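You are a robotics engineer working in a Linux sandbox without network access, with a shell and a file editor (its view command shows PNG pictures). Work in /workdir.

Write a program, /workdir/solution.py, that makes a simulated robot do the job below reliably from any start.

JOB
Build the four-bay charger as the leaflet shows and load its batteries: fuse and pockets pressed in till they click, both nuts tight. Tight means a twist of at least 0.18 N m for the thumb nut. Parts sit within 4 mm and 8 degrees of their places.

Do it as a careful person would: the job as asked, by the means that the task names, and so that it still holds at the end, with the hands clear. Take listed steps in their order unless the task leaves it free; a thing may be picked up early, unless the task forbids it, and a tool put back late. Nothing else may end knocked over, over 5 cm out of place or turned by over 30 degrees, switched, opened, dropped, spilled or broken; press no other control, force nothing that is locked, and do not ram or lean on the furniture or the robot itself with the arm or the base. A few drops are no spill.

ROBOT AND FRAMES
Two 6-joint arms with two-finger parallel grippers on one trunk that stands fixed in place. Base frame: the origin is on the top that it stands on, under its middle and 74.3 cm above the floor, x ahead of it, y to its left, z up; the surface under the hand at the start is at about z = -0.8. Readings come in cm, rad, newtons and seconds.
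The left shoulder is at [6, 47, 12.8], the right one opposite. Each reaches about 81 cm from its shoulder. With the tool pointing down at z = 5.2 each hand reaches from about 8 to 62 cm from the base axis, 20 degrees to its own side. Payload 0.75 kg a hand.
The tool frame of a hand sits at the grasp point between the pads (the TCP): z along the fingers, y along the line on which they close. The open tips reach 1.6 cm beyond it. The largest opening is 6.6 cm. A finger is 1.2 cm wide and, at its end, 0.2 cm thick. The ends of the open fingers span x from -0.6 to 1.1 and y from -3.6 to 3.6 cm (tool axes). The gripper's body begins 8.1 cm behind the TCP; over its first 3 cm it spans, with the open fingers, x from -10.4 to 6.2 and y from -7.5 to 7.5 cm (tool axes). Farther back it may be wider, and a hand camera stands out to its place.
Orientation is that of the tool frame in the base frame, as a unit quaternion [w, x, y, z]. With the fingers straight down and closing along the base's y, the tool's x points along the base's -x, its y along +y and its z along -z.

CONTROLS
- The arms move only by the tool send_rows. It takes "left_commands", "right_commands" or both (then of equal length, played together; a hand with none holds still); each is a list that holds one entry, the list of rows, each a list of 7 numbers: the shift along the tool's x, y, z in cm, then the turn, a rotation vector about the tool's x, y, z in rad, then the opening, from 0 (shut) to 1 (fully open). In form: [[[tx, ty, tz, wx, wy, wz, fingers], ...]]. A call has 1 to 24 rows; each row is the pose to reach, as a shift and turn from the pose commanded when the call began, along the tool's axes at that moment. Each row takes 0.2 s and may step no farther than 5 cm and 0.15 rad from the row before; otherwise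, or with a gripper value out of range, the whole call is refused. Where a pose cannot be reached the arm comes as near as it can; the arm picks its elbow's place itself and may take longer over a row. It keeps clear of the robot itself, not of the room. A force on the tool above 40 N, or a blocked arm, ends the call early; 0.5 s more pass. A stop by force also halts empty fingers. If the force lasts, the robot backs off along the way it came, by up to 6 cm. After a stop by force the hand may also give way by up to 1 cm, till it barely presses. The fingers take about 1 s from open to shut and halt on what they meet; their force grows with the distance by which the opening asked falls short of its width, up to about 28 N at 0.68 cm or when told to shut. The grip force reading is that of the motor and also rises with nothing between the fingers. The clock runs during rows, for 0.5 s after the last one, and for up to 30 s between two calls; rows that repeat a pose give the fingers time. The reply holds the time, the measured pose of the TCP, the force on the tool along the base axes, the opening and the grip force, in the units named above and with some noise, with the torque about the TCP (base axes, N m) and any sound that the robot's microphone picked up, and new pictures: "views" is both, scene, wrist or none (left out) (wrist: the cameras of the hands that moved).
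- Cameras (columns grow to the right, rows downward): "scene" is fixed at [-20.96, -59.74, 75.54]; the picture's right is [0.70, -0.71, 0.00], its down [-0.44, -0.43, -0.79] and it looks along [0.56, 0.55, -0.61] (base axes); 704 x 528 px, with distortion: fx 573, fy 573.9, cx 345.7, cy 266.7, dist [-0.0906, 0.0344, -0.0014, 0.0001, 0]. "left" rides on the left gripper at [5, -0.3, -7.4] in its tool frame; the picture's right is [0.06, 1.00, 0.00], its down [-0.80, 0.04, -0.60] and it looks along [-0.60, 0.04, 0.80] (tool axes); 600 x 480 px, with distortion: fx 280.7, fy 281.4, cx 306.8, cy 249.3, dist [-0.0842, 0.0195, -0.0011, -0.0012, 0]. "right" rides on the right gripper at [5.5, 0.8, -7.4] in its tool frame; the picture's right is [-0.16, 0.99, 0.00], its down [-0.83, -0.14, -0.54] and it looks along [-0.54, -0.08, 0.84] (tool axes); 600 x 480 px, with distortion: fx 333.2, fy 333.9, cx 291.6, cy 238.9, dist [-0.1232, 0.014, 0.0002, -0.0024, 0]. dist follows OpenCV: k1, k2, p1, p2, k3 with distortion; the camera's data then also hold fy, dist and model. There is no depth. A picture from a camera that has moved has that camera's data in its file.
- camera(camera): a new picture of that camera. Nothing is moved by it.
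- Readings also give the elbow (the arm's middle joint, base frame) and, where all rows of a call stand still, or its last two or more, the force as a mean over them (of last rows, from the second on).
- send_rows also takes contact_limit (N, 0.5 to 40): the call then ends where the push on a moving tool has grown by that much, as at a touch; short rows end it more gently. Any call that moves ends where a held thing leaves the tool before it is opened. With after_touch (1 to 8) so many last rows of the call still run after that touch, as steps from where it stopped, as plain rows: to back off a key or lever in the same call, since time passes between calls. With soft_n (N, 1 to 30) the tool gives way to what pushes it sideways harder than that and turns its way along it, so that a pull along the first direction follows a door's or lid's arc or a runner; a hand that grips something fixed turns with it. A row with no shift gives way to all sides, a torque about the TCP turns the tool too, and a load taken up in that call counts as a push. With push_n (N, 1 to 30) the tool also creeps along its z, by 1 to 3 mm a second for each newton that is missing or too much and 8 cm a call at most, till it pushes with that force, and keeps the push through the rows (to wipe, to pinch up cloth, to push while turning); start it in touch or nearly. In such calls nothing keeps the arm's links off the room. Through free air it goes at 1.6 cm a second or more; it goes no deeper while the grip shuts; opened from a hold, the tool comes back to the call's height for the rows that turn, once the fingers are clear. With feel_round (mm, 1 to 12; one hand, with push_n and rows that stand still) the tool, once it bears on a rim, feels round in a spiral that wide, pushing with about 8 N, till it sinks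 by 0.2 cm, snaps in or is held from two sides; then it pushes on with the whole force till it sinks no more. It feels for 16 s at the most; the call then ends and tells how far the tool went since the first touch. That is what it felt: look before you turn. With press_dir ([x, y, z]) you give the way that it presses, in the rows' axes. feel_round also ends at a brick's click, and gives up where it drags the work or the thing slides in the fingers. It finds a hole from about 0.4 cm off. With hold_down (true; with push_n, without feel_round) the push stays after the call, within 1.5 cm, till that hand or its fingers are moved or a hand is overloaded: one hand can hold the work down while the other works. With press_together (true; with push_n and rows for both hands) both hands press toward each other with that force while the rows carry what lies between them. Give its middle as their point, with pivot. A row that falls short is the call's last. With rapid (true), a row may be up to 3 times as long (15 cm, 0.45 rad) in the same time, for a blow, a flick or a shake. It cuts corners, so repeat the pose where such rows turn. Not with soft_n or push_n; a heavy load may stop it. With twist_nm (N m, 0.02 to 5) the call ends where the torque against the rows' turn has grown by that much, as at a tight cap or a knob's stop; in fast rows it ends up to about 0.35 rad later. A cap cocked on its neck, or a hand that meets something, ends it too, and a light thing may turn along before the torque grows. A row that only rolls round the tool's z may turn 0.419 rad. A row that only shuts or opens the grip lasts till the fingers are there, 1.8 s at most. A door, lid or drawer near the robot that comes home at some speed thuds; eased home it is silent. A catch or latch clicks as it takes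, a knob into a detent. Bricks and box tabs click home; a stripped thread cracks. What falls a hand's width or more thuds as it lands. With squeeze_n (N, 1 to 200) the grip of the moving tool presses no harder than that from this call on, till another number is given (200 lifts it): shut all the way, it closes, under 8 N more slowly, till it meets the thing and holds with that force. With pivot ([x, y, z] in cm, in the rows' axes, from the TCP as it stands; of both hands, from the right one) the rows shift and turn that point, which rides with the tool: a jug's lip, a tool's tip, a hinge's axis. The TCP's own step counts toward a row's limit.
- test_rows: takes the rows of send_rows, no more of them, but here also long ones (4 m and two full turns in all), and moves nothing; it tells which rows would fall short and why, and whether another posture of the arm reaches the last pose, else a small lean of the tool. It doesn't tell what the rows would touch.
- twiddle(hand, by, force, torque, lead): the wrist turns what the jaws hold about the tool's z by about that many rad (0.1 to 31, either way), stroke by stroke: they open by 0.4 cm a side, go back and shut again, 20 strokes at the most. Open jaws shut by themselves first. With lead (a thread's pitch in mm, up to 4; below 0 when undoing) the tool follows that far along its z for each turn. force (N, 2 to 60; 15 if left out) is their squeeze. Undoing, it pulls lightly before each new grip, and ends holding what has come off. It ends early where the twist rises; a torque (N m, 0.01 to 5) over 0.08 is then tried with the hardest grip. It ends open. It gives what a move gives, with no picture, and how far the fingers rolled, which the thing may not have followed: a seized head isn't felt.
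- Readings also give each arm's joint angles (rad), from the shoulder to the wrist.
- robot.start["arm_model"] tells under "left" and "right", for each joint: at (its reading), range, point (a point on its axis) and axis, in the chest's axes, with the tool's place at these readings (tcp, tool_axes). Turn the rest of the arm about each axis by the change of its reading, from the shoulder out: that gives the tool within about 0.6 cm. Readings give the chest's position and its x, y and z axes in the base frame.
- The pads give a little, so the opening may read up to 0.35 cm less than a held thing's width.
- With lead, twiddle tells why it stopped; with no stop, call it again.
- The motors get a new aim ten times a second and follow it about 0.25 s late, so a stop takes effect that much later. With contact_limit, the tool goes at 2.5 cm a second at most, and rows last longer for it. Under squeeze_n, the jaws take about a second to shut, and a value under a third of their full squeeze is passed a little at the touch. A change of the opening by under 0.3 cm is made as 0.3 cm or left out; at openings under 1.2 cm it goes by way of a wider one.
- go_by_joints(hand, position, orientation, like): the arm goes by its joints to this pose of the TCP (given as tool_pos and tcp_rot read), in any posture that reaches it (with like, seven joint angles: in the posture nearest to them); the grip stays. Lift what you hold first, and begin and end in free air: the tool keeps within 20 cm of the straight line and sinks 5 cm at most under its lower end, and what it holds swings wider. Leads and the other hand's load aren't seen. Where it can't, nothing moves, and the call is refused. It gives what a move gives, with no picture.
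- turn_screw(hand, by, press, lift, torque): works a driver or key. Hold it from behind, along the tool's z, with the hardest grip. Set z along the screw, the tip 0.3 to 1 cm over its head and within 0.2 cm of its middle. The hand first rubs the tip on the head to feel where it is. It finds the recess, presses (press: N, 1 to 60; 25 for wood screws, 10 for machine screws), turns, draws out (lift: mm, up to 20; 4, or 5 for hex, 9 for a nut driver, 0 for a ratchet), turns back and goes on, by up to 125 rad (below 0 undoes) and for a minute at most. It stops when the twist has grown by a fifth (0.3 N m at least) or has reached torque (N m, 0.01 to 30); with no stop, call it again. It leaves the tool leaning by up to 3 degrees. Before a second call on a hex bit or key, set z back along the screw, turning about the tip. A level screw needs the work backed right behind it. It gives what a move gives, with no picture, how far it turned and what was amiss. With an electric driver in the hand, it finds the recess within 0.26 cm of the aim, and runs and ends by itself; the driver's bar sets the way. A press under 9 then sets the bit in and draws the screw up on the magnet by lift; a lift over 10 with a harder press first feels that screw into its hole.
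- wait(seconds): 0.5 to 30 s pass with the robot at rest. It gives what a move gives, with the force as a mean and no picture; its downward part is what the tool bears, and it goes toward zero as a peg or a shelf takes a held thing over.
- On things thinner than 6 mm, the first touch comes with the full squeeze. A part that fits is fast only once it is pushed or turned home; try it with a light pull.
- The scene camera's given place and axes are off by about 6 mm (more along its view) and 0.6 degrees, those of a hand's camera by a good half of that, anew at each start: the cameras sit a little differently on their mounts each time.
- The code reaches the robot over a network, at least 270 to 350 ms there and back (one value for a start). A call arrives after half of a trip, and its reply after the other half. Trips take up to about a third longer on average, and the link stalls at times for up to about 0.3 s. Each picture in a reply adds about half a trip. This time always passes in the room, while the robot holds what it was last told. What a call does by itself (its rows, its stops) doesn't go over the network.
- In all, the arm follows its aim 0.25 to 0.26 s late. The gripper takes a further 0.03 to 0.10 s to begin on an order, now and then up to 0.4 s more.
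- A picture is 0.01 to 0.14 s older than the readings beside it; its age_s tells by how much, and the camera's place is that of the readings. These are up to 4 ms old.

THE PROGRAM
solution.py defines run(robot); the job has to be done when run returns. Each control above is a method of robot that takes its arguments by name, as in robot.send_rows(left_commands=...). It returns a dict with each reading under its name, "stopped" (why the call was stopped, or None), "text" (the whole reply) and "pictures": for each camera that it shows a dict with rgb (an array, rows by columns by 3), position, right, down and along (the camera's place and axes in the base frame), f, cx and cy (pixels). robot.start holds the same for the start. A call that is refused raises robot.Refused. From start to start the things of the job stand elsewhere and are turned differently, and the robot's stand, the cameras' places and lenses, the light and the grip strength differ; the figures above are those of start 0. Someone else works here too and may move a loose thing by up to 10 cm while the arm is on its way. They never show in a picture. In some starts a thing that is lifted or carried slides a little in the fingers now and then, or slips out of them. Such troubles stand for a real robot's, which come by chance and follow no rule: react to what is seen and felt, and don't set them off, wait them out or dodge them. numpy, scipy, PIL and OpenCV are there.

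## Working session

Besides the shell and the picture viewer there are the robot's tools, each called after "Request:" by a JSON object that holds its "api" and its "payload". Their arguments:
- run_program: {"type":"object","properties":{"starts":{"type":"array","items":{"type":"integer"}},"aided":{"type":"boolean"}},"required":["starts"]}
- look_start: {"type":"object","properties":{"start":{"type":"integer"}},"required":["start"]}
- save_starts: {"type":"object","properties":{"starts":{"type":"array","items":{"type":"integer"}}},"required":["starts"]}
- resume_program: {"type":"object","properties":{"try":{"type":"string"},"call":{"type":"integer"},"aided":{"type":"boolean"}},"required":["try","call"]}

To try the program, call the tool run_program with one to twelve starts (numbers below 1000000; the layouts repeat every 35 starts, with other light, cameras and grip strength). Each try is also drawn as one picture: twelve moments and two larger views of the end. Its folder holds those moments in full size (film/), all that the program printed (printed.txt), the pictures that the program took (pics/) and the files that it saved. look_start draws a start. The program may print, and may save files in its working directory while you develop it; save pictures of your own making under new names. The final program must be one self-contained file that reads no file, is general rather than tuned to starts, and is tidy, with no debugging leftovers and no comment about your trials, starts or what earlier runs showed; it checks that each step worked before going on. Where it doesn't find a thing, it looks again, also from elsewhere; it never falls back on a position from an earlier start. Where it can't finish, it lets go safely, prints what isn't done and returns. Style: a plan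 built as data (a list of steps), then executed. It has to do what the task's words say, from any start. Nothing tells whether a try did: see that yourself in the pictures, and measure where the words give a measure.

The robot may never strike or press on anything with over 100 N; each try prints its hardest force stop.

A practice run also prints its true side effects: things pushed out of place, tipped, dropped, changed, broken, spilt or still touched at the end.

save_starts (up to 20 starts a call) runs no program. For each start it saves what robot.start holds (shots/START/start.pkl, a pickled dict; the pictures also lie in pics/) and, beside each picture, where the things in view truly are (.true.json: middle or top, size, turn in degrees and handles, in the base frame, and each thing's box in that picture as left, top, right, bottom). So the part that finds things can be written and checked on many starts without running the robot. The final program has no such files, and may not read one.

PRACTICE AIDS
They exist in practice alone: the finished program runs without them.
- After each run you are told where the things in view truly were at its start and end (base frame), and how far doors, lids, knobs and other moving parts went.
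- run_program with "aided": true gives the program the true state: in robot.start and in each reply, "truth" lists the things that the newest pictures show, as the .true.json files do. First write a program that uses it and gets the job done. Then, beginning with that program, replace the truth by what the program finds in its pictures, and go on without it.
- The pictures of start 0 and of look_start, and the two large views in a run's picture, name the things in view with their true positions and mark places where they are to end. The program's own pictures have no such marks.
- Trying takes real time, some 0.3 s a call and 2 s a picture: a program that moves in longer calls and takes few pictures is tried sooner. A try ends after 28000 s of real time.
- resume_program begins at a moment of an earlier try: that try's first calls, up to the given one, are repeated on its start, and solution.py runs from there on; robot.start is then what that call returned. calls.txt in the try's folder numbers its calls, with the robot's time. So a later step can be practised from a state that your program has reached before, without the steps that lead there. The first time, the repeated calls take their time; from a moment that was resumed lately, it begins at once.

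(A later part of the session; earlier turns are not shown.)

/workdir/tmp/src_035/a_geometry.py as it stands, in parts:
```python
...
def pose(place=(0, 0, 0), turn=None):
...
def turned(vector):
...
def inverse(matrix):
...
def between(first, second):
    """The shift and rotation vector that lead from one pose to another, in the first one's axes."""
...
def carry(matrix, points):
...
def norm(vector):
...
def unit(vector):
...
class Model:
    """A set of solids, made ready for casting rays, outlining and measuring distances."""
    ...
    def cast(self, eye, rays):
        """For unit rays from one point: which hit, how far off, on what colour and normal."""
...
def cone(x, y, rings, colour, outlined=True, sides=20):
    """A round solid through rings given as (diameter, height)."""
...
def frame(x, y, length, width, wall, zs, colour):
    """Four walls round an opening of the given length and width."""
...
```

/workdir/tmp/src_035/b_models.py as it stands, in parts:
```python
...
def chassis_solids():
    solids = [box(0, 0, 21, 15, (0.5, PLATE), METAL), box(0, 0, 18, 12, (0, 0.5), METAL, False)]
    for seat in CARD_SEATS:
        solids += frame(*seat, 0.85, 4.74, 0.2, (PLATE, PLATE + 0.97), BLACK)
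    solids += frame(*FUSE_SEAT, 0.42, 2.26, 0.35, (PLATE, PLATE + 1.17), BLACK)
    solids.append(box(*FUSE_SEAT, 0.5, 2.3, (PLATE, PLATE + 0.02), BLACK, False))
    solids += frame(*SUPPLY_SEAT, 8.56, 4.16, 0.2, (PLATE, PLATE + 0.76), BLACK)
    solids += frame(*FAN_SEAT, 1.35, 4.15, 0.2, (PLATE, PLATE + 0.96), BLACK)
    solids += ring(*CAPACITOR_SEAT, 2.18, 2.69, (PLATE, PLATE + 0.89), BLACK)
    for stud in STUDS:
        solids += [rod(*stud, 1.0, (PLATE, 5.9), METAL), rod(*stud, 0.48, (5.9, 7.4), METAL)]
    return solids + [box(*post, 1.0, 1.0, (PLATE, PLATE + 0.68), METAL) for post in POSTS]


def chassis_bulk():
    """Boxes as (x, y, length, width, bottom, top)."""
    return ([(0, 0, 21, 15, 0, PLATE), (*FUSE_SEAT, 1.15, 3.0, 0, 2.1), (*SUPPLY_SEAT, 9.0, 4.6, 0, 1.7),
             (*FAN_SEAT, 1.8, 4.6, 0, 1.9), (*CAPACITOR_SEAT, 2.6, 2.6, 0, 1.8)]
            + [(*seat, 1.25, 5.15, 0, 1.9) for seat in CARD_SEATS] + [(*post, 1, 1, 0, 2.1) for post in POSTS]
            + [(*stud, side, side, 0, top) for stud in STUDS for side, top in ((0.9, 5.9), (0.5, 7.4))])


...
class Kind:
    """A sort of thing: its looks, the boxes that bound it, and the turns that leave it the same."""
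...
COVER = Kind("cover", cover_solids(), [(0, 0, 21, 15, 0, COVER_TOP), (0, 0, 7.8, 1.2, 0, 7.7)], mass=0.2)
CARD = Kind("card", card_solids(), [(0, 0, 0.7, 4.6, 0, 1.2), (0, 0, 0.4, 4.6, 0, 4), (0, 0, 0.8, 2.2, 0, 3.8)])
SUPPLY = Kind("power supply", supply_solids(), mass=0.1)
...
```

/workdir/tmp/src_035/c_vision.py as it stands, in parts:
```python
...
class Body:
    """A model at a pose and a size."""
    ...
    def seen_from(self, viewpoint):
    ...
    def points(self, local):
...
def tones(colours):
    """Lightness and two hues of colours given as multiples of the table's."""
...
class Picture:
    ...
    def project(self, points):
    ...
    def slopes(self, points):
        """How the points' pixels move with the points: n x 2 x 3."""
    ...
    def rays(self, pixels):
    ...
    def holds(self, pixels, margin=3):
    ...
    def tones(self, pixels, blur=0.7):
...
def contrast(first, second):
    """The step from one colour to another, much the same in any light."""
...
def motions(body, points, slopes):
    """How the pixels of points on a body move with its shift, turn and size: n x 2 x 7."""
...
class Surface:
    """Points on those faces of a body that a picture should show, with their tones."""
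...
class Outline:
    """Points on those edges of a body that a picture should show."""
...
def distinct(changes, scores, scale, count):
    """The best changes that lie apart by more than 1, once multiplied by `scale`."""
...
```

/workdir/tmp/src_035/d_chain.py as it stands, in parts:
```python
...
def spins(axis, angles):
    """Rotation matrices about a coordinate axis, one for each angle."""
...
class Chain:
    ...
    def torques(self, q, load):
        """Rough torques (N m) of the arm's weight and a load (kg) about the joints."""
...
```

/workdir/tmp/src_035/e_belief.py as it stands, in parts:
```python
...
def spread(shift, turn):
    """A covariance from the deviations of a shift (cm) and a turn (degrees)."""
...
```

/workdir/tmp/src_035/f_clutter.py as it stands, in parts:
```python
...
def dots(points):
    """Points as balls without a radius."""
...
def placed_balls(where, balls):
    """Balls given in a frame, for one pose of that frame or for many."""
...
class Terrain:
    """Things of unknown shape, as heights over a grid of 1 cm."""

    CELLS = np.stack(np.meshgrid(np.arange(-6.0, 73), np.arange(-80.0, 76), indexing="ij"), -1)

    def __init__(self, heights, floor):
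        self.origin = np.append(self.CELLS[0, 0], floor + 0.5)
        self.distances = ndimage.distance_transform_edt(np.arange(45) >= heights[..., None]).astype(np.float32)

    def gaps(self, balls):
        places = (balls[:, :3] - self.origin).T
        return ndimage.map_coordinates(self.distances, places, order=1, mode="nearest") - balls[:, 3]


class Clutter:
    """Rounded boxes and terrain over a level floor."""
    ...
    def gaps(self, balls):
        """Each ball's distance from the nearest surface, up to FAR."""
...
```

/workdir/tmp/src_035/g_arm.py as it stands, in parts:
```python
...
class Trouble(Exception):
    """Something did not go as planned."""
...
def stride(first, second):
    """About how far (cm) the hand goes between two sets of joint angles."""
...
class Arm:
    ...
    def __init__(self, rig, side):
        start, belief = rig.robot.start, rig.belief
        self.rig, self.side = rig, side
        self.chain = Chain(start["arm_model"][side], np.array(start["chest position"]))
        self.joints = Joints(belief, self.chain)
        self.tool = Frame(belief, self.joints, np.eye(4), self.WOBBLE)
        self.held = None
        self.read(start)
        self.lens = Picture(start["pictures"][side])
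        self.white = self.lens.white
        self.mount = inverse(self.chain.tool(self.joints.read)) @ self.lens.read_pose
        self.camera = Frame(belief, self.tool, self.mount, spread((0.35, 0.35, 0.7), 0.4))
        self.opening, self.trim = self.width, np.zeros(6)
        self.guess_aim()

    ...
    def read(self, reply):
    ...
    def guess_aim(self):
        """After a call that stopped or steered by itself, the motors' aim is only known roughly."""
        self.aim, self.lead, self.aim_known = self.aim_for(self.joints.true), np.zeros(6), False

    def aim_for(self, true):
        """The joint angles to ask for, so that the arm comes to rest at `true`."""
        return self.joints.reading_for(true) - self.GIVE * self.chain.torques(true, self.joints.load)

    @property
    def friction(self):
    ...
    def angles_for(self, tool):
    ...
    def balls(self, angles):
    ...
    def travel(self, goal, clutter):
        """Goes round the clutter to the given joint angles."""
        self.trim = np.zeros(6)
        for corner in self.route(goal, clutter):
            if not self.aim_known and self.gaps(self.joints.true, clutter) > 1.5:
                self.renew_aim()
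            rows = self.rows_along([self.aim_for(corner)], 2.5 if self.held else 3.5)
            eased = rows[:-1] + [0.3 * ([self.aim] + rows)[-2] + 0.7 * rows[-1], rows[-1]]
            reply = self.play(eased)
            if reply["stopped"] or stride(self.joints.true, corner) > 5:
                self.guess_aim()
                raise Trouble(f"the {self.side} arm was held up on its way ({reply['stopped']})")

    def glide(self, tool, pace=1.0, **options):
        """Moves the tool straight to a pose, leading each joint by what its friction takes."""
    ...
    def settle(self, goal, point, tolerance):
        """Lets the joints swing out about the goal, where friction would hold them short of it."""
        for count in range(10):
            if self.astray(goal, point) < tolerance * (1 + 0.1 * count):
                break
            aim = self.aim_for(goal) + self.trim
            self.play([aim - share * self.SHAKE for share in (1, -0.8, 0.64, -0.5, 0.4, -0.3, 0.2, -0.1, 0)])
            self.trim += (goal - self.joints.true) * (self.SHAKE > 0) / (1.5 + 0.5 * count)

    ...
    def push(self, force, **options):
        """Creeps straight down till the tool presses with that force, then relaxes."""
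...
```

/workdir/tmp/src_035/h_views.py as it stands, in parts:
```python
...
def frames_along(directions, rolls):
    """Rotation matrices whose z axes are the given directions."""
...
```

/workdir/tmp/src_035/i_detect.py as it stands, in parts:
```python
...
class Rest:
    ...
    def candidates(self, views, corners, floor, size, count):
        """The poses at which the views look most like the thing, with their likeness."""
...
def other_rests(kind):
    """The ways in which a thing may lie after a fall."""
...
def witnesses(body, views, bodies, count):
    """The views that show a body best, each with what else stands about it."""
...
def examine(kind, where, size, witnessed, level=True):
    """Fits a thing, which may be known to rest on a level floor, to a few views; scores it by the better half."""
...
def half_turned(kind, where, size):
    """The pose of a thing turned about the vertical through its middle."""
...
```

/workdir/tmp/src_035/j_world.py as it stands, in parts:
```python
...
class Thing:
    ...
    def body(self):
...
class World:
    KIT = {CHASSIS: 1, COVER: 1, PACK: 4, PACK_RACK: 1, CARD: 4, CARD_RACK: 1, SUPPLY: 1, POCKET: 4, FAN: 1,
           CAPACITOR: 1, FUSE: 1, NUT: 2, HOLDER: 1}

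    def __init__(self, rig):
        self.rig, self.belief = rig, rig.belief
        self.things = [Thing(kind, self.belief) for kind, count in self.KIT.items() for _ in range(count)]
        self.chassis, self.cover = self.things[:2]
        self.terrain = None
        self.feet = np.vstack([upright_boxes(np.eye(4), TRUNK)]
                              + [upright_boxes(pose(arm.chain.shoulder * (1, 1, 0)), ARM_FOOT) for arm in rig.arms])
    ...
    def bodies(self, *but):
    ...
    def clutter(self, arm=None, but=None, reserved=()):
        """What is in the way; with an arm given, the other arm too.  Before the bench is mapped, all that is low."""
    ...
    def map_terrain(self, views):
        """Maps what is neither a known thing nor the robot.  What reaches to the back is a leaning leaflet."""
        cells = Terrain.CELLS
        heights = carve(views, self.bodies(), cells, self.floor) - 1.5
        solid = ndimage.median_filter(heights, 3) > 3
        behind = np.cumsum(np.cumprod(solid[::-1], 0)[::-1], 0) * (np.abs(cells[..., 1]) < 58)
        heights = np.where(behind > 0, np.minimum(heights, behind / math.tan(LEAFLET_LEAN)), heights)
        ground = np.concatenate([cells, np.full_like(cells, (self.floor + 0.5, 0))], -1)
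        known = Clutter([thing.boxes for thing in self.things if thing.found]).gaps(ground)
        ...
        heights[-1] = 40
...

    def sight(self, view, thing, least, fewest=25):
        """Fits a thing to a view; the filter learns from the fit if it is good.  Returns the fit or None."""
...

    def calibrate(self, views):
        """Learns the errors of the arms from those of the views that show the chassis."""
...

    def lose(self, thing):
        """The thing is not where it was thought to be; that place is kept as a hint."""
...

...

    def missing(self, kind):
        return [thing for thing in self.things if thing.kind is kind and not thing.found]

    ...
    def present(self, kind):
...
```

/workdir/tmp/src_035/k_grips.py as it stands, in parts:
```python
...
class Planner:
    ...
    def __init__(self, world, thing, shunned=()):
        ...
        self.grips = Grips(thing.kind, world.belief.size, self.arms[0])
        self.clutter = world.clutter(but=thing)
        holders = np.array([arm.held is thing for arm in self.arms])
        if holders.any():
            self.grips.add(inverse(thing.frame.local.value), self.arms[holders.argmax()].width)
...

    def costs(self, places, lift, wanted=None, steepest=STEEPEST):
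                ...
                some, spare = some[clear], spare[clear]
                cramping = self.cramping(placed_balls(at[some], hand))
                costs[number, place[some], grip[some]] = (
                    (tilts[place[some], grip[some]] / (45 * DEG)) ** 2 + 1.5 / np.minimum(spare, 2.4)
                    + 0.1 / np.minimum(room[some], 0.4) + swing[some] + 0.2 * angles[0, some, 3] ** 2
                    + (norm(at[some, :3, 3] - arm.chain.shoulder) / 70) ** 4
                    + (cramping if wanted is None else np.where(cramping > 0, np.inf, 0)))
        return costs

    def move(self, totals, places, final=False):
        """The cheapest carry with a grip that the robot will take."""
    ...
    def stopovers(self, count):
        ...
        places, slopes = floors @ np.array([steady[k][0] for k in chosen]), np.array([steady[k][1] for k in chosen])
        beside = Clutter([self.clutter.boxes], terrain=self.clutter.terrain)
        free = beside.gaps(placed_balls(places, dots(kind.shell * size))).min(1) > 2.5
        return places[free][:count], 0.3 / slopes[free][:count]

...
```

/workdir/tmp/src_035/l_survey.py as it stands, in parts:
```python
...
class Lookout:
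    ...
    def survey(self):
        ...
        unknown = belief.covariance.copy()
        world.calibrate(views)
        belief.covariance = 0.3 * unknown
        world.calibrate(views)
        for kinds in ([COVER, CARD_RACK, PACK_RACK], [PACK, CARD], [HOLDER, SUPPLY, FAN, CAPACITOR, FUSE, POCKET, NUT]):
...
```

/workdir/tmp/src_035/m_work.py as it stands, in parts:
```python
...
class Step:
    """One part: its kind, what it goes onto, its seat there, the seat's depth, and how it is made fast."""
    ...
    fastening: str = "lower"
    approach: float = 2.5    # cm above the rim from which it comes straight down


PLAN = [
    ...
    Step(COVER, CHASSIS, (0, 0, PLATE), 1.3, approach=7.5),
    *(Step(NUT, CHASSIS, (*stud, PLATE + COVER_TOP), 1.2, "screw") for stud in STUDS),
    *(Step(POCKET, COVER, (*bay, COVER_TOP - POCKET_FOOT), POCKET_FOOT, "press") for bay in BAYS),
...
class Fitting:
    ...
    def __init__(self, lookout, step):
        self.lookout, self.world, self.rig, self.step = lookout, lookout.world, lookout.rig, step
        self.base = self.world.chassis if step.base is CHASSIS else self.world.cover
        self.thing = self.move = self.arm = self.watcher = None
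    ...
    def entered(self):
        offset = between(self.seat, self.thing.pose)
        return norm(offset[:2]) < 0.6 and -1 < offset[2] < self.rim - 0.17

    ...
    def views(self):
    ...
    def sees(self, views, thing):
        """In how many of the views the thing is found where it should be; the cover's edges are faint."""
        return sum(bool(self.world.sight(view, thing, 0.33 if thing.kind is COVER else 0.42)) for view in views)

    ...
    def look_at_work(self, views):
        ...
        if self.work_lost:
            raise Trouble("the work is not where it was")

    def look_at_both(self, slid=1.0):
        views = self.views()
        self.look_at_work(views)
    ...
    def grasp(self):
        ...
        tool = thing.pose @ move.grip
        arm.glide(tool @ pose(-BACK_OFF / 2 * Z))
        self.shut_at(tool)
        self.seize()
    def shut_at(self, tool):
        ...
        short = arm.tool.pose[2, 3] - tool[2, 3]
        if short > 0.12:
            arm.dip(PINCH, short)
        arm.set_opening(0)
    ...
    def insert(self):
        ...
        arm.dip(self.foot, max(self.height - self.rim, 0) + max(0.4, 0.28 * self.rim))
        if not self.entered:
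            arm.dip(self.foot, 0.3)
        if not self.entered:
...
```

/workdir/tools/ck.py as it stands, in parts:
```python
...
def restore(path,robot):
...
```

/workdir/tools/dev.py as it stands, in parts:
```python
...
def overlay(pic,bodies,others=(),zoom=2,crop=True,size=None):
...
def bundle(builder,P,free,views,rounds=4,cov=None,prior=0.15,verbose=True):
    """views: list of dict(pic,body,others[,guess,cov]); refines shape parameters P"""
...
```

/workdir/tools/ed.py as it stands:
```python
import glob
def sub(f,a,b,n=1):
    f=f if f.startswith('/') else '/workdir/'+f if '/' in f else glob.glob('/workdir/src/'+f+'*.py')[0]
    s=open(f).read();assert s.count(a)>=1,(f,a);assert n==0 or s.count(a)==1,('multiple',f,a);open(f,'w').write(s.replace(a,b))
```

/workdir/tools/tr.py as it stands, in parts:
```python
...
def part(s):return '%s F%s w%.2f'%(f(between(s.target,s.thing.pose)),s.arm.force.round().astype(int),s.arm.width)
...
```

```bash
cd /workdir/tools && cat > /tmp/e.py <<'F'
from ed import sub
# A: studs
sub('b_','''    for stud in STUDS:
        solids += [rod(*stud, 1.0, (PLATE, 5.9), METAL), rod(*stud, 0.48, (5.9, 7.4), METAL)]
''','''    solids += [rod(*stud, 1.0, (PLATE, 5.9), METAL) for stud in STUDS]
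''')
sub('b_','''            + [(*stud, side, side, 0, top) for stud in STUDS for side, top in ((0.9, 5.9), (0.5, 7.4))])''','''            + [(*stud, 0.9, 0.9, 0, 5.9) for stud in STUDS])''')
sub('b_','''CARD = Kind("card"''','''STUD = Kind("stud", [cone(0, 0, [(0.59, -0.3), (0.59, 1.05), (0.47, 1.3)], WHITE)], [(0, 0, 0.5, 0.5, 0, 1.3)], 12)
CARD = Kind("card"''')
sub('j_','FUSE: 1, NUT: 2, HOLDER: 1}','FUSE: 1, NUT: 2, HOLDER: 1, STUD: 2}')
sub('j_','''    def lose(self, thing):''','''    def place_studs(self):
        for stud, place in zip(self.missing(STUD), STUDS):
            where = self.chassis.pose @ pose(np.append(place, PLATE + COVER_TOP) * self.belief.size)
            stud.frame.put(self.chassis.frame, where, spread((0.12, 0.12, 0.03), 0))
            stud.found = stud.fitted = True

    def lose(self, thing):''')
sub('l_','''        world.calibrate(views)
        for kinds''','''        world.calibrate(views)
        world.place_studs()
        for kinds''')
sub('m_','''    approach: float = 2.5    # cm above the rim from which it comes straight down
''','''    approach: float = 2.5    # cm above the rim from which it comes straight down
    which: int = 0           # which one of the bases of that kind
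''')
sub('m_','''    *(Step(NUT, CHASSIS, (*stud, PLATE + COVER_TOP), 1.2, "screw") for stud in STUDS),''','''    *(Step(NUT, STUD, (0, 0, 0), 1.1, "screw", 4.0, which) for which in range(len(STUDS))),''')
sub('m_','''self.world.chassis if step.base is CHASSIS else self.world.cover''','''self.world.present(step.base)[step.which]''')
sub('m_','''        return norm(offset[:2]) < 0.6 and -1 < offset[2] < self.rim - 0.17''','''        return norm(offset[:2]) < min(0.2 * self.thing.body.radius, 0.6) and -1 < offset[2] < self.rim - 0.17''')
sub('m_','''        return sum(bool(self.world.sight(view, thing, 0.33 if thing.kind is COVER else 0.42)) for view in views)''','''        least, fewest = {COVER: (0.33, 25), STUD: (0.55, 10), NUT: (0.42, 18)}.get(thing.kind, (0.42, 25))
        return sum(bool(self.world.sight(view, thing, least, fewest)) for view in views)''')
sub('j_','def sight(self, view, thing, least, fewest=25):','def sight(self, view, thing, least, fewest):')
sub('m_','''            raise Trouble("the work is not where it was")
''','''            raise Trouble("the work is not where it was")
        if self.base.kind is STUD and self.arm.held:
            self.sees(views, self.base)
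''')
sub('m_','''        if not self.entered:
            arm.push(8, feel_round=3)''','''        if not self.entered and self.base.kind is not STUD:
            arm.push(8, feel_round=3)''')
# B: grasp
sub('m_','''        arm.glide(tool @ pose(-BACK_OFF / 2 * Z))
        self.shut_at(tool)''','''        near = tool @ pose(-0.6 * BACK_OFF * Z)
        arm.glide(near)
        arm.settle(arm.angles_for(near), PINCH, (arm.opening - move.width) / 8)
        self.shut_at(tool)''')
sub('m_','''        if short > 0.12:
''','''        if short > 0.6:
            raise Trouble("the fingers came down on something")
        if short > 0.12:
''')
sub('g_','''        self.opening, self.trim = self.width, np.zeros(6)
''','''        self.opening = self.width
''')
sub('g_','''        self.aim, self.lead, self.aim_known = self.aim_for(self.joints.true), np.zeros(6), False
''','''        self.lead, self.trim, self.aim_known = np.zeros(6), np.zeros(6), False
        self.aim = self.aim_for(self.joints.true)
''')
sub('g_','''self.chain.torques(true, self.joints.load)

''','''self.chain.torques(true, self.joints.load) + self.trim

''')
sub('g_','''            aim = self.aim_for(goal) + self.trim
''','''            aim = self.aim_for(goal)
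''')
sub('g_','''        self.trim = np.zeros(6)
        for corner''','''        self.aim_known, self.trim = self.aim_known and stride(0, self.trim) < 0.25, np.zeros(6)
        for corner''')
sub('k_','''        self.clutter = world.clutter(but=thing)
''','''        self.clutter = world.clutter(but=thing)
        self.beside = Clutter([self.clutter.boxes], terrain=self.clutter.terrain)
''')
sub('k_','''        beside = Clutter([self.clutter.boxes], terrain=self.clutter.terrain)
        free = beside.gaps''','''        free = self.beside.gaps''')
sub('k_','''                cramping = self.cramping(placed_balls(at[some], hand))
''','''                balls = placed_balls(at[some], hand)
                cramping, crowding = self.cramping(balls), 0.3 / np.clip(self.beside.gaps(balls).min(1), 0.25, 1.2)
''')
sub('k_','''                    + (norm(at[some, :3, 3] - arm.chain.shoulder) / 70) ** 4
''','''                    + (norm(at[some, :3, 3] - arm.chain.shoulder) / 70) ** 4 + crowding - 0.25
''')
# C, D: terrain
sub('j_','''        heights = np.where(behind > 0, np.minimum(heights, behind / math.tan(LEAFLET_LEAN)), heights)
''','''        leaflet = ndimage.maximum_filter(behind, (7, 1)) > 0
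        heights = np.where(leaflet, np.minimum(heights, behind / math.tan(LEAFLET_LEAN)), heights)
''')
sub('f_','''    def __init__(self, heights, floor):
        self.origin = np.append(self.CELLS[0, 0], floor + 0.5)
        self.distances = ndimage.distance_transform_edt(np.arange(45) >= heights[..., None]).astype(np.float32)
''','''    doubt = 0.0    # cm by which it is taken to have been mapped too large

    def __init__(self, heights, floor):
        self.origin, self.heights = np.append(self.CELLS[0, 0], floor + 0.5), heights
        free = np.arange(45) >= heights[..., None]
        self.distances = np.where(free, ndimage.distance_transform_edt(free),
                                  1 - ndimage.distance_transform_edt(~free)).astype(np.float32)
''')
sub('f_','''indexing="ij"), -1)

    doubt''','''indexing="ij"), -1)
    doubt''')
sub('f_','''mode="nearest") - balls[:, 3]''','''mode="nearest") + self.doubt - balls[:, 3]''')
F
python - < /tmp/e.py
```

```text
(no output)
```

```bash
cd /workdir/tools && cat > ../src/i_hunt.py <<'F'
# --------------------------------------------------------------------------
# Finding a thing that has fallen and may lie in any way
# --------------------------------------------------------------------------

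class Sketches:
    """A few points on the outline and on the faces of a kind of thing, for each side from which it may be seen."""

    def __init__(self, kind, size, picture, sides=200, points=28):
        heights = np.linspace(-1, 1, 2 * sides + 1)[1::2]
        self.sides = spins(2, 2.39996 * np.arange(sides)) @ X * np.sqrt(1 - heights ** 2)[:, None] + heights[:, None] * Z
        found = []
        for axes in frames_along(-self.sides, np.zeros(sides)):
            body = Body(kind.model, pose(25 * Z, axes.T) @ pose(-kind.model.middle * size), size)
            outline, surface = Outline(picture, body, [], 60), Surface(picture, body, [])
            edge, face = (np.linspace(0, len(part.point) - 1, points).astype(int) for part in (outline, surface))
            found.append(((np.vstack([outline.point[edge], surface.point[face]]) - 25 * Z) @ axes.T,
                          outline.course[edge] @ axes.T, surface.wanted[face], surface.area))
        self.points, self.courses, self.tones, self.areas = (np.array(column, np.float32) for column in zip(*found))
        self.areas /= self.areas.mean()


class Traces:
    """A view at a third of its size: its tones and edges, and how far the known things account for them."""

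    def __init__(self, view, bodies):
        self.picture, self.pose = view.picture, view.pose
        pixels = np.stack(np.meshgrid(*(np.arange(1.0, side, 3) for side in self.picture.extent)), -1)
        known = view.fingers + [body.seen_from(self.pose) for body in bodies]
        far, colours, _, _ = cast(known, self.picture.rays(pixels).reshape(-1, 3), self.picture.up)
        self.far, self.tones = ndimage.minimum_filter(far.reshape(pixels.shape[:2]), 2), self.picture.tones(pixels, 1.0)
        self.explained = likeness(tones(colours / TABLE).reshape(self.tones.shape), self.tones, 0.3)
        across, down = (contrast(self.picture.colours(pixels - way), self.picture.colours(pixels + way))
                        for way in 2 * np.eye(2))
        edges = ((across + 1j * down) ** 2).sum(2) / (norm(across) ** 2 + norm(down) ** 2 + 0.1 ** 2)
        self.edges = {blur: (1 + blur) * ndimage.gaussian_filter(edges, blur) for blur in (0.5, 1.0, 2.0)}

    def cells(self, seen, margin):
        """Where points in the camera's frame fall, and whether they are in view."""
        pixels = self.picture.project(seen)
        cells = tuple(np.moveaxis(np.clip(pixels, 0, self.picture.extent - 3) // 3, -1, 0)[::-1].astype(int))
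        return cells, self.picture.holds(pixels) & (norm(seen) < np.minimum(self.far[cells] - margin, 2 * seen[..., 2]))

    def odds(self, wanted, cells):
        """How much better the wanted tones than the known things account for the picture."""
        return np.log((likeness(wanted, self.tones[cells], 0.3) + 0.2) / (self.explained[cells] + 0.3))

    def hints(self, points, palette):
        """How much it looks as if something of one of those tones were at the points."""
        odds = np.max([self.odds(tone, np.s_[:]) for tone in palette], 0)
        cells, shown = self.cells(carry(inverse(self.pose), points), 0.2)
        return shown * ndimage.gaussian_filter(odds, 2.0)[cells]

    def support(self, sketches, middles, turns, blur):
        """How well the view agrees with each of many poses, given as middles and rotation matrices."""
        middles, turns = carry(inverse(self.pose), middles), np.swapaxes(turns, 1, 2) @ self.pose[:3, :3]
        side = np.argmin((turns @ middles[..., None])[..., 0] @ sketches.sides.T, 1)
        rims, faces = np.split(middles[:, None] + sketches.points[side] @ turns, 2, axis=1)
        courses = sketches.courses[side] @ turns
        along = unit((courses - rims * courses[..., 2:] / rims[..., 2:])[..., :2]) @ (1, 1j)
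        (rim, rim_shown), (face, face_shown) = self.cells(rims, 0.4), self.cells(faces, 0.1)
        return (np.mean(rim_shown * -(self.edges[blur][rim] * along.conj() ** 2).real, 1)
                + np.mean(face_shown * self.odds(sketches.tones[side], face), 1) * sketches.areas[side])


def hunt(kind, size, views, bodies, corners, floor, count):
    """The likeliest poses of a thing within the corners: a swarm of poses closes in on each promising spot."""
    traces, random = [Traces(view, bodies) for view in views], np.random.default_rng(0)
    sketches, radius = Sketches(kind, size, views[0].picture), kind.model.radius * size
    grid = np.stack(np.meshgrid(*(np.arange(low, high, 0.6) for low, high in np.transpose(corners)),
                                floor + np.arange(0.4, 13, 0.6), indexing="ij"), -1).reshape(-1, 3)
    palette = tones(np.unique(kind.model.colours, axis=0) / TABLE)
    hints, found = sum(trace.hints(grid, palette) for trace in traces), []
    for spot in distinct(grid, hints, np.eye(3) / max(0.8 * radius, 2), 2 * count):
        middles = spot + 0.3 * radius * random.normal(size=(2500, 3))
        turns = Rotation.random(len(middles), random).as_matrix()
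        for blur, scatter in ((2.0, 0.2), (2.0, 0.15), (2.0, 0.1), (1.0, 0.07), (1.0, 0.05), (0.5, 0.03), (0.5, 0)):
            lowest = middles[:, 2] + (turns[:, 2] @ (kind.model.corners - kind.model.middle).T).min(1) * size
            scores = np.mean([trace.support(sketches, middles, turns, blur) for trace in traces], 0)
            scores -= 0.5 * np.maximum(floor - 0.2 - lowest, 0)
            parents = np.argsort(-scores)[np.append(np.arange(20), random.integers(20, size=400))]
            steps = scatter * random.normal(size=(len(parents), 6)) * (np.arange(len(parents)) >= 20)[:, None]
            middles = middles[parents] + 0.6 * radius * steps[:, :3]
            turns = turns[parents] @ Rotation.from_rotvec(steps[:, 3:]).as_matrix()
            turns[-60:] = turns[-60:] @ Rotation.create_group("O").as_matrix()[random.integers(24, size=60)]
        found.append((scores.max(), pose(middles[0], turns[0]) @ pose(-kind.model.middle * size)))
    return sorted(found, key=lambda entry: -entry[0])[:count]
F
cat > /tmp/e.py <<'F'
from ed import sub
sub('c_','''        self.pixel, self.wanted, points = pixels[shown], tones(colours[shown] / TABLE), rays[shown] * far[shown, None]
        self.motion = motions(body, points, picture.slopes(points))
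''','''        self.area, self.wanted = np.ptp(pixels, axis=0).prod() * np.mean(owner == 0), tones(colours[shown] / TABLE)
        self.pixel, self.point = pixels[shown], rays[shown] * far[shown, None]
        self.motion = motions(body, self.point, picture.slopes(self.point))
''')
sub('c_','''        hue, miss = norm(self.wanted[:, 1:]), self.wanted - found
        misses = (miss[..., 0] / 0.45) ** 2 + (norm(miss[..., 1:]) / (0.12 + 0.45 * hue)) ** 2
        return np.exp(-0.5 * misses) @ (0.2 + hue) / ((0.2 + hue).sum() + 1e-9)
''','''        weights = 0.2 + norm(self.wanted[:, 1:])
        return likeness(self.wanted, found, 0.45) @ weights / (weights.sum() + 1e-9)
''')
sub('c_','''class Picture:''','''def likeness(wanted, found, leeway):
    """How alike (0 to 1) tones are, if their lightness may differ by about `leeway`."""
    hue, miss = norm(wanted[..., 1:]), wanted - found
    return np.exp(-0.5 * ((miss[..., 0] / leeway) ** 2 + (norm(miss[..., 1:]) / (0.12 + 0.45 * hue)) ** 2))


class Picture:''')
F
python - < /tmp/e.py; cat > t_hunt.py <<'F'
from rp import *
NAMES={'chassis':'charger chassis','cover':'charger cover','card':'circuit card','fan':'cooling fan','nut':'thumb nut','pack':'training pack','pocket':'battery pocket'}
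def tr(T,kind,P,size):
    T=[x for x in T if x['name']==NAMES.get(kind.name,kind.name)]
    if not T:return ''
    m=carry(P,kind.model.middle*size);x=min(T[::-1],key=lambda x:norm(m-x['centre']));return '' if norm(m-x['centre'])>4 else 'T%s t%d'%((10*(m-x['centre'])).round().astype(int),x.get('tilt',0))
def show(W,V,kind,P,n=4,size=260):
    b=Body(kind.model,P,W.belief.size)
    return [overlay(v.picture,[b.seen_from(v.pose)],o,size=size) for v,o in witnesses(b,V,W.bodies(),n)]
def grid(rows,size=260,path='/workdir/tmp/a.png'):
    im=np.full((size*len(rows),size*max(map(len,rows)),3),255,np.uint8)
    for i,r in enumerate(rows):
        for j,x in enumerate(r):x=x[:size,:size];im[i*size:i*size+len(x),j*size:j*size+x.shape[1]]=x
    cv2.imwrite(path,im)
if __name__=='__main__':
  rows=[]
  for p in sorted(glob.glob('/workdir/tmp/hunt_*%s*.pkl'%(sys.argv[1] if sys.argv[1:] else ''))):
    L,V,corners,kind,T=restore(p,None);W=L.world;s=W.belief.size;t0=time.time()
    H=hunt(kind,s,V,W.bodies(),corners,W.floor,5);print(p[13:],kind.name,'%.0fs'%(time.time()-t0))
    for sc,P in H:
        e=examine(kind,P,s,witnesses(Body(kind.model,P,s),V,W.bodies(),5),False)
        print('  %.2f'%sc,carry(P,kind.model.middle*s).round(1),P[2,:3],tr(T,kind,P,s),'| %.2f'%e.score,f(between(P,e.pose)),tr(T,kind,e.pose,s))
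    rows.append(show(W,V,kind,H[0][1]))
  grid(rows)
F
OMP_NUM_THREADS=1 python t_hunt.py
```

```text
hunt_035_start1_1027.pkl pack 5s
  1.33 [ 37.4 -25.    2.2] [-0.09 -0.97  0.23] T[-8 -1 -3] t90 | 0.63 [ -3.2 -12.5   1.1 -15.3   1.   -5.5] T[-7 -3 -1] t90
  1.30 [ 37.6 -25.1   2.7] [-0.13 -0.99  0.09] T[-6 -2  2] t90 | 0.63 [-0.2 -2.6  1.  -7.1 -0.3 -7.7] T[-7 -3 -1] t90
  1.27 [ 37.5 -25.2   2.6] [ 0.03 -0.98  0.18] T[-7 -3  1] t90 | 0.63 [  0.   -6.6   0.4 -11.9   0.1   1.5] T[-7 -3 -1] t90
  1.12 [ 37.6 -25.    2.7] [-0.11 -0.98 -0.16] T[-6 -1  2] t90 | 0.62 [-1.9  7.9  2.1  6.4  1.1 -6.4] T[-7 -3 -1] t90
  1.09 [ 37.5 -25.4   2.7] [ 0.06 -0.99  0.15] T[-7 -5  2] t90 | 0.62 [  3.3  -4.    0.5 -11.2  -1.6   3. ] T[-7 -3 -1] t90
hunt_035_start2_501.pkl nut 4s
  0.22 [44.2  5.1  8.5] [-0.12 -0.68 -0.72]  | 0.11 [-1.3 -0.6 -1.4  4.6  2.8 -1.6] 
  0.18 [46.8  6.4  6.2] [-0.25 -0.6  -0.76]  | 0.10 [-0.4 -0.8  5.2 -7.6  3.9 -0.1] 
  0.18 [38.2  6.   2.4] [-0.57  0.65  0.49]  | 0.03 [-0.2  0.6 -1.3  3.   3.2 -0.1] 
  0.18 [44.2  7.4  8.2] [-0.16 -0.63 -0.76]  | 0.12 [ -1.   -1.4   8.8 -11.2   0.8  -0.1] 
  0.14 [31.  11.   0.7] [-0.15  0.95 -0.28] T[-4 -3 -3] t90 | 0.15 [ -0.2  -2.6   3.1 -18.2   1.1  15.3] T[-3  0 -4] t90
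hunt_035_start3_541.pkl nut 4s
  0.34 [13.5  2.2  0.6] [ 0.79 -0.6  -0.15] T[ 4 -1 -3] t90 | 0.21 [-1.  -1.9  2.3  7.   9.5  3.3] T[ 2  1 -1] t90
  0.20 [-2.1 14.4  7.1] [-0.95  0.18 -0.27]  | 0.15 [ 4.8 -4.8 -2.3  2.4 -4.9 -5.1] 
  0.19 [-2.5 16.2  6.2] [ 0.91 -0.24 -0.33]  | 0.09 [-2.3  1.6  1.9  7.3 -1.6 -3. ] 
  0.17 [-1.5 13.5  8. ] [-0.32 -0.87 -0.38]  | 0.13 [-0.5 -2.2  8.1 -6.1  0.3  0.1] 
  0.10 [4.7 1.5 2.2] [ 0.81 -0.55 -0.18]  | 0.09 [-0.5  1.2 -4.7 -2.3  9.8  4.1] 
```

View /workdir/tmp/a.png

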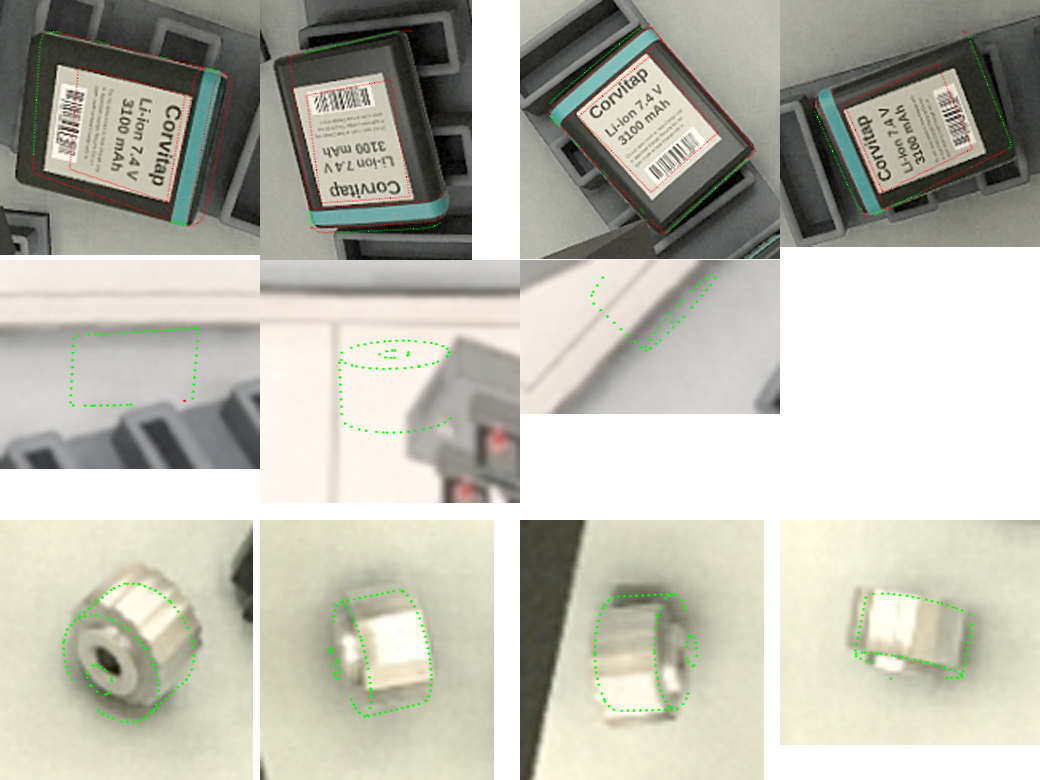

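```bash
cd /workdir/tools && python calls.py 035_start1 1008 1012 | cut -c1-160; cat > /tmp/t.py <<'F'
from t_hunt import *
def B(P):return [cone(0,0,[(P['d'],P['h']),(P['d'],P['t'])],WHITE),rod(0,0,P['b'],(0,P['h']),WHITE),rod(0,0,P['o'],(-0.005,P['t']+.005),BLACK)]
P=dict(d=2.33,h=.35,t=1.6,b=1.5,o=.63);NUT.look=Model(B(P));VV=[];rows=[]
for p,c in (('2_501',(31,11)),('3_541',(13.5,2.2))):
    L,V,corners,kind,T=restore('/workdir/tmp/hunt_035_start%s.pkl'%p,None);W=L.world;s=W.belief.size
    Q=other_rests(NUT)[0].candidates(V,np.array(c)+[[-4],[4]],W.floor,s,1)[0][1]
    wit=witnesses(Body(NUT.model,Q,s),V,W.bodies(),7)
    E=[examine(NUT,examine(NUT,q,s,wit).pose,s,wit) for q in (Q,half_turned(NUT,Q,s))];print([3*e.score for e in E]);e=max(E,key=lambda e:e.score)
    VV+=[dict(pic=v.picture,body=Body(NUT.look,e.pose,s).seen_from(v.pose),guess=Body(NUT.look,e.pose,s).seen_from(v.pose),others=o) for v,o in wit]
P=bundle(B,P,list(P),VV,5,np.pad(spread(.08,2),(0,1)),verbose=False)
I=[overlay(v['pic'],[v['body']],v['others'],size=200) for v in VV];grid([I[:5],I[-7:-2]],200);print([round(v['match'],2) for v in VV])
F
OMP_NUM_THREADS=1 python - < /tmp/t.py
```

```text
1008 camera right 0       
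1009 send_rows right 13 [-14.14   0.01 -11.66  -0.26  -0.38   1.47   0.  ]  [43.1, -20.39, 13.15] [-3.3, -1.7, -1.1] 0.0 25.3 stopped in row 5 (right hand): the
1010 camera right 0       
1011 send_rows right 9 [-0.3   0.03 -5.6   0.    0.01 -0.01  0.  ]  [43.06, -19.75, 18.76] [-5.6, -4.2, -3.4] 0.0 24.9 
1012 go_by_joints right 0   [43.03, -19.66, 18.8] [-0.2, -0.7, -2.5] 0.0 25.3 
[0.43779549491879066, 0.4363389872435786]
[0.04278687185343716, 0.03635869870846693]
d=2.172(37), h=0.410(28), t=1.581(23), b=1.404(76), o=0.939(53)
[0.34, 0.3, 0.37, 0.28, 0.29, 0.35, 0.34, 0.04, 0.06, 0.04, 0.02, 0.04, 0.02]
```

View /workdir/tmp/a.png

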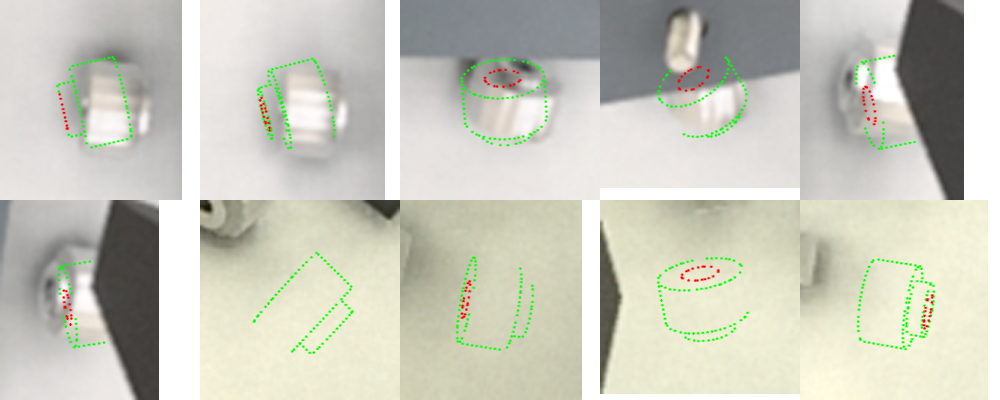

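```bash
cd /workdir/tools && cat > /tmp/t.py <<'F'
from t_hunt import *
def B(P):return [cone(0,0,[(P['d'],P['h']),(P['d'],P['t'])],WHITE),rod(0,0,P['b'],(0,P['h']),WHITE),rod(0,0,P['o'],(-0.005,P['t']+.005),BLACK)]
P=dict(d=2.33,h=.35,t=1.6,b=1.5,o=.63);NUT.look=NUT.model=Model(B(P));VV=[];rows=[]
for p,c in (('2_501',(31,11)),('3_541',(13.5,2.2))):
    L,V,corners,kind,T=restore('/workdir/tmp/hunt_035_start%s.pkl'%p,None);W=L.world;s=W.belief.size
    H=hunt(NUT,s,V,W.bodies(),np.array(c)+[[-3],[3]],W.floor,3);E=[]
    for sc,Q in H:
      wit=witnesses(Body(NUT.model,Q,s),V,W.bodies(),7);m=pose(NUT.model.middle*s)
      for q in (Q,Q@m@turned(math.pi*X)@inverse(m)):
        e=examine(NUT,examine(NUT,q,s,wit,False).pose,s,wit,False);E.append(e);print('%.2f %.2f'%(sc,3*e.score),e.pose[:3,2],tr(T,NUT,e.pose,s))
    e=max(E,key=lambda e:e.score)
    VV+=[dict(pic=v.picture,body=Body(NUT.look,e.pose,s).seen_from(v.pose),guess=Body(NUT.look,e.pose,s).seen_from(v.pose),others=o) for v,o in wit]
P=bundle(B,P,list(P),VV,5,np.pad(spread(.08,2),(0,1)),verbose=False)
I=[overlay(v['pic'],[v['body']],v['others'],size=200) for v in VV];grid([I[:5],I[-7:-2]],200);print([round(v['match'],2) for v in VV])
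F
OMP_NUM_THREADS=1 python - < /tmp/t.py
```

```text
0.07 0.15 [ 0.04 -0.92  0.39] 
0.07 0.26 [-0.05  0.96 -0.29] T[-26 -26   3] t90
0.05 0.14 [-0.24 -0.9   0.38] 
0.05 0.16 [-0.05  0.98  0.22] 
0.04 0.16 [ 0.06 -0.92  0.39] T[  0 -34   7] t90
0.04 0.22 [-0.07  0.97 -0.25] T[ -2 -24   4] t90
0.08 0.17 [-0.78  0.13 -0.62] 
0.08 0.12 [ 0.76 -0.15  0.63] 
0.03 0.13 [ 0.98 -0.11  0.19] 
0.03 0.12 [-0.98  0.11 -0.19] 
0.02 0.58 [ 0.76 -0.01 -0.66] 
0.02 0.21 [-0.75  0.15  0.65] 
d=2.385(23), h=0.358(12), t=1.676(15), b=1.679(22), o=0.796(56)
[0.37, 0.42, 0.11, 0.14, 0.21, 0.61, 0.4, 0.08]
```

View /workdir/tmp/a.png

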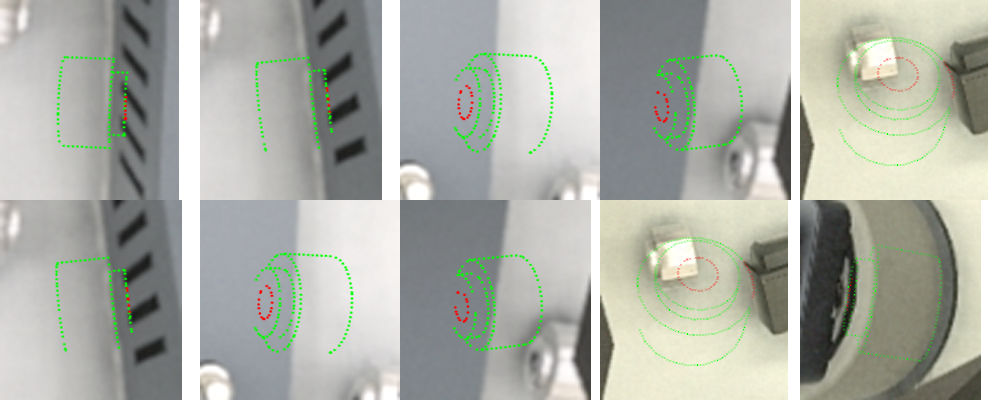

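```bash
cd /workdir/tools && cat > /tmp/e.py <<'F'
from ed import sub
sub('i_hunt','''        across, down = (contrast(self.picture.colours(pixels - way), self.picture.colours(pixels + way))
                        for way in 2 * np.eye(2))
        edges = ((across + 1j * down) ** 2).sum(2) / (norm(across) ** 2 + norm(down) ** 2 + 0.1 ** 2)
''','''        across, down = (contrast(self.picture.colours(pixels - way), self.picture.colours(pixels + way))
                        for way in 2 * np.eye(2))
        edges = ((across + 1j * down) ** 2).sum(2) / (norm(across) ** 2 + norm(down) ** 2 + 0.1 ** 2)
        edges[ndimage.morphological_gradient(colours[:, 1].reshape(edges.shape), 3) > 15] *= 0.3
        self.unrest = np.abs(edges)
''')
sub('i_hunt','''ndimage.gaussian_filter(odds, 2.0)[cells]''','''ndimage.gaussian_filter(odds + 1.5 * self.unrest, 2.5)[cells]''')
s=open('/workdir/src/i_hunt.py').read()
a=s.index('def hunt(');b=s.index('        middles = spot +')
s=s[:a]+'''def hunt(kind, size, views, bodies, spots, floor, count):
    """The likeliest poses of a thing: a swarm of poses closes in on each of the most promising spots."""
    traces, random = [Traces(view, bodies) for view in views], np.random.default_rng(0)
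    sketches, radius = Sketches(kind, size, views[0].picture), kind.model.radius * size
    palette = tones(np.unique(kind.model.colours, axis=0) / TABLE)
    hints, found = sum(trace.hints(spots, palette) for trace in traces), []
    for spot in distinct(spots, hints, np.eye(3) / max(0.8 * radius, 2), 3 * count):
        near = sorted(traces, key=lambda trace: trace.remoteness(spot))[:7]
'''+s[b:]
s=s.replace('blur) for trace in traces], 0)','blur) for trace in near], 0)')
s=s.replace('''    def odds(self''','''    def remoteness(self, spot):
        seen = carry(inverse(self.pose), spot)
        return norm(seen) if self.cells(seen, 0)[1] else np.inf

    def odds(self''')
open('/workdir/src/i_hunt.py','w').write(s)
sub('j_','''    def missing(self, kind):''','''    def perches(self, kind, corners):
        """Points within the corners at which the middle of a thing could be that rests on something."""
        grid = np.stack(np.meshgrid(*(np.arange(low, high, 0.6) for low, high in np.transpose(corners)),
                                    self.floor + np.arange(0.4, 17, 0.6)), -1).reshape(-1, 3)
        known = Clutter([self.feet] + [thing.boxes for thing in self.things if thing.found], self.floor)
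        grid = grid[known.gaps(dots(grid) + (0, 0, 0, kind.model.radius)) < 0.3]
        return grid[(self.terrain.gaps(dots(grid)) > 0.3) & (Clutter([self.feet]).gaps(dots(grid)) > 0.3)]

    def missing(self, kind):''')
F
python - < /tmp/e.py; sed -i 's/W.bodies(),np.array(c)+\[\[-3\],\[3\]\],W.floor,3/W.bodies(),W.perches(NUT,corners),W.floor,3/' /tmp/t.py; sed -i 's/W.bodies(),corners,W.floor,5/W.bodies(),W.perches(kind,corners),W.floor,4/' t_hunt.py; OMP_NUM_THREADS=1 python - < /tmp/t.py
```

```text
0.22 0.38 [-0.07 -1.   -0.04] T[-3  3 -3] t90
0.22 0.42 [0.1  0.98 0.17] T[-4  2 -3] t90
0.07 0.12 [-0.06  0.59 -0.8 ] 
0.07 0.14 [ 0.23 -0.86  0.45] 
0.04 0.00 [ 0.93  0.31 -0.22] 
0.04 0.00 [-0.93 -0.31  0.22] 
0.15 0.30 [-0.11 -0.92  0.38] 
0.15 0.29 [ 0.24  0.88 -0.4 ] 
0.14 0.23 [ 0.79 -0.27 -0.55] 
0.14 0.22 [-0.84  0.32  0.45] 
0.12 0.28 [-0.97 -0.17  0.2 ] 
0.12 0.35 [ 0.98 -0.03 -0.2 ] 
d=2.315(38), h=0.330(15), t=1.491(20), b=1.485(77), o=0.682(44)
[0.52, 0.49, 0.49, 0.63, 0.48]
```

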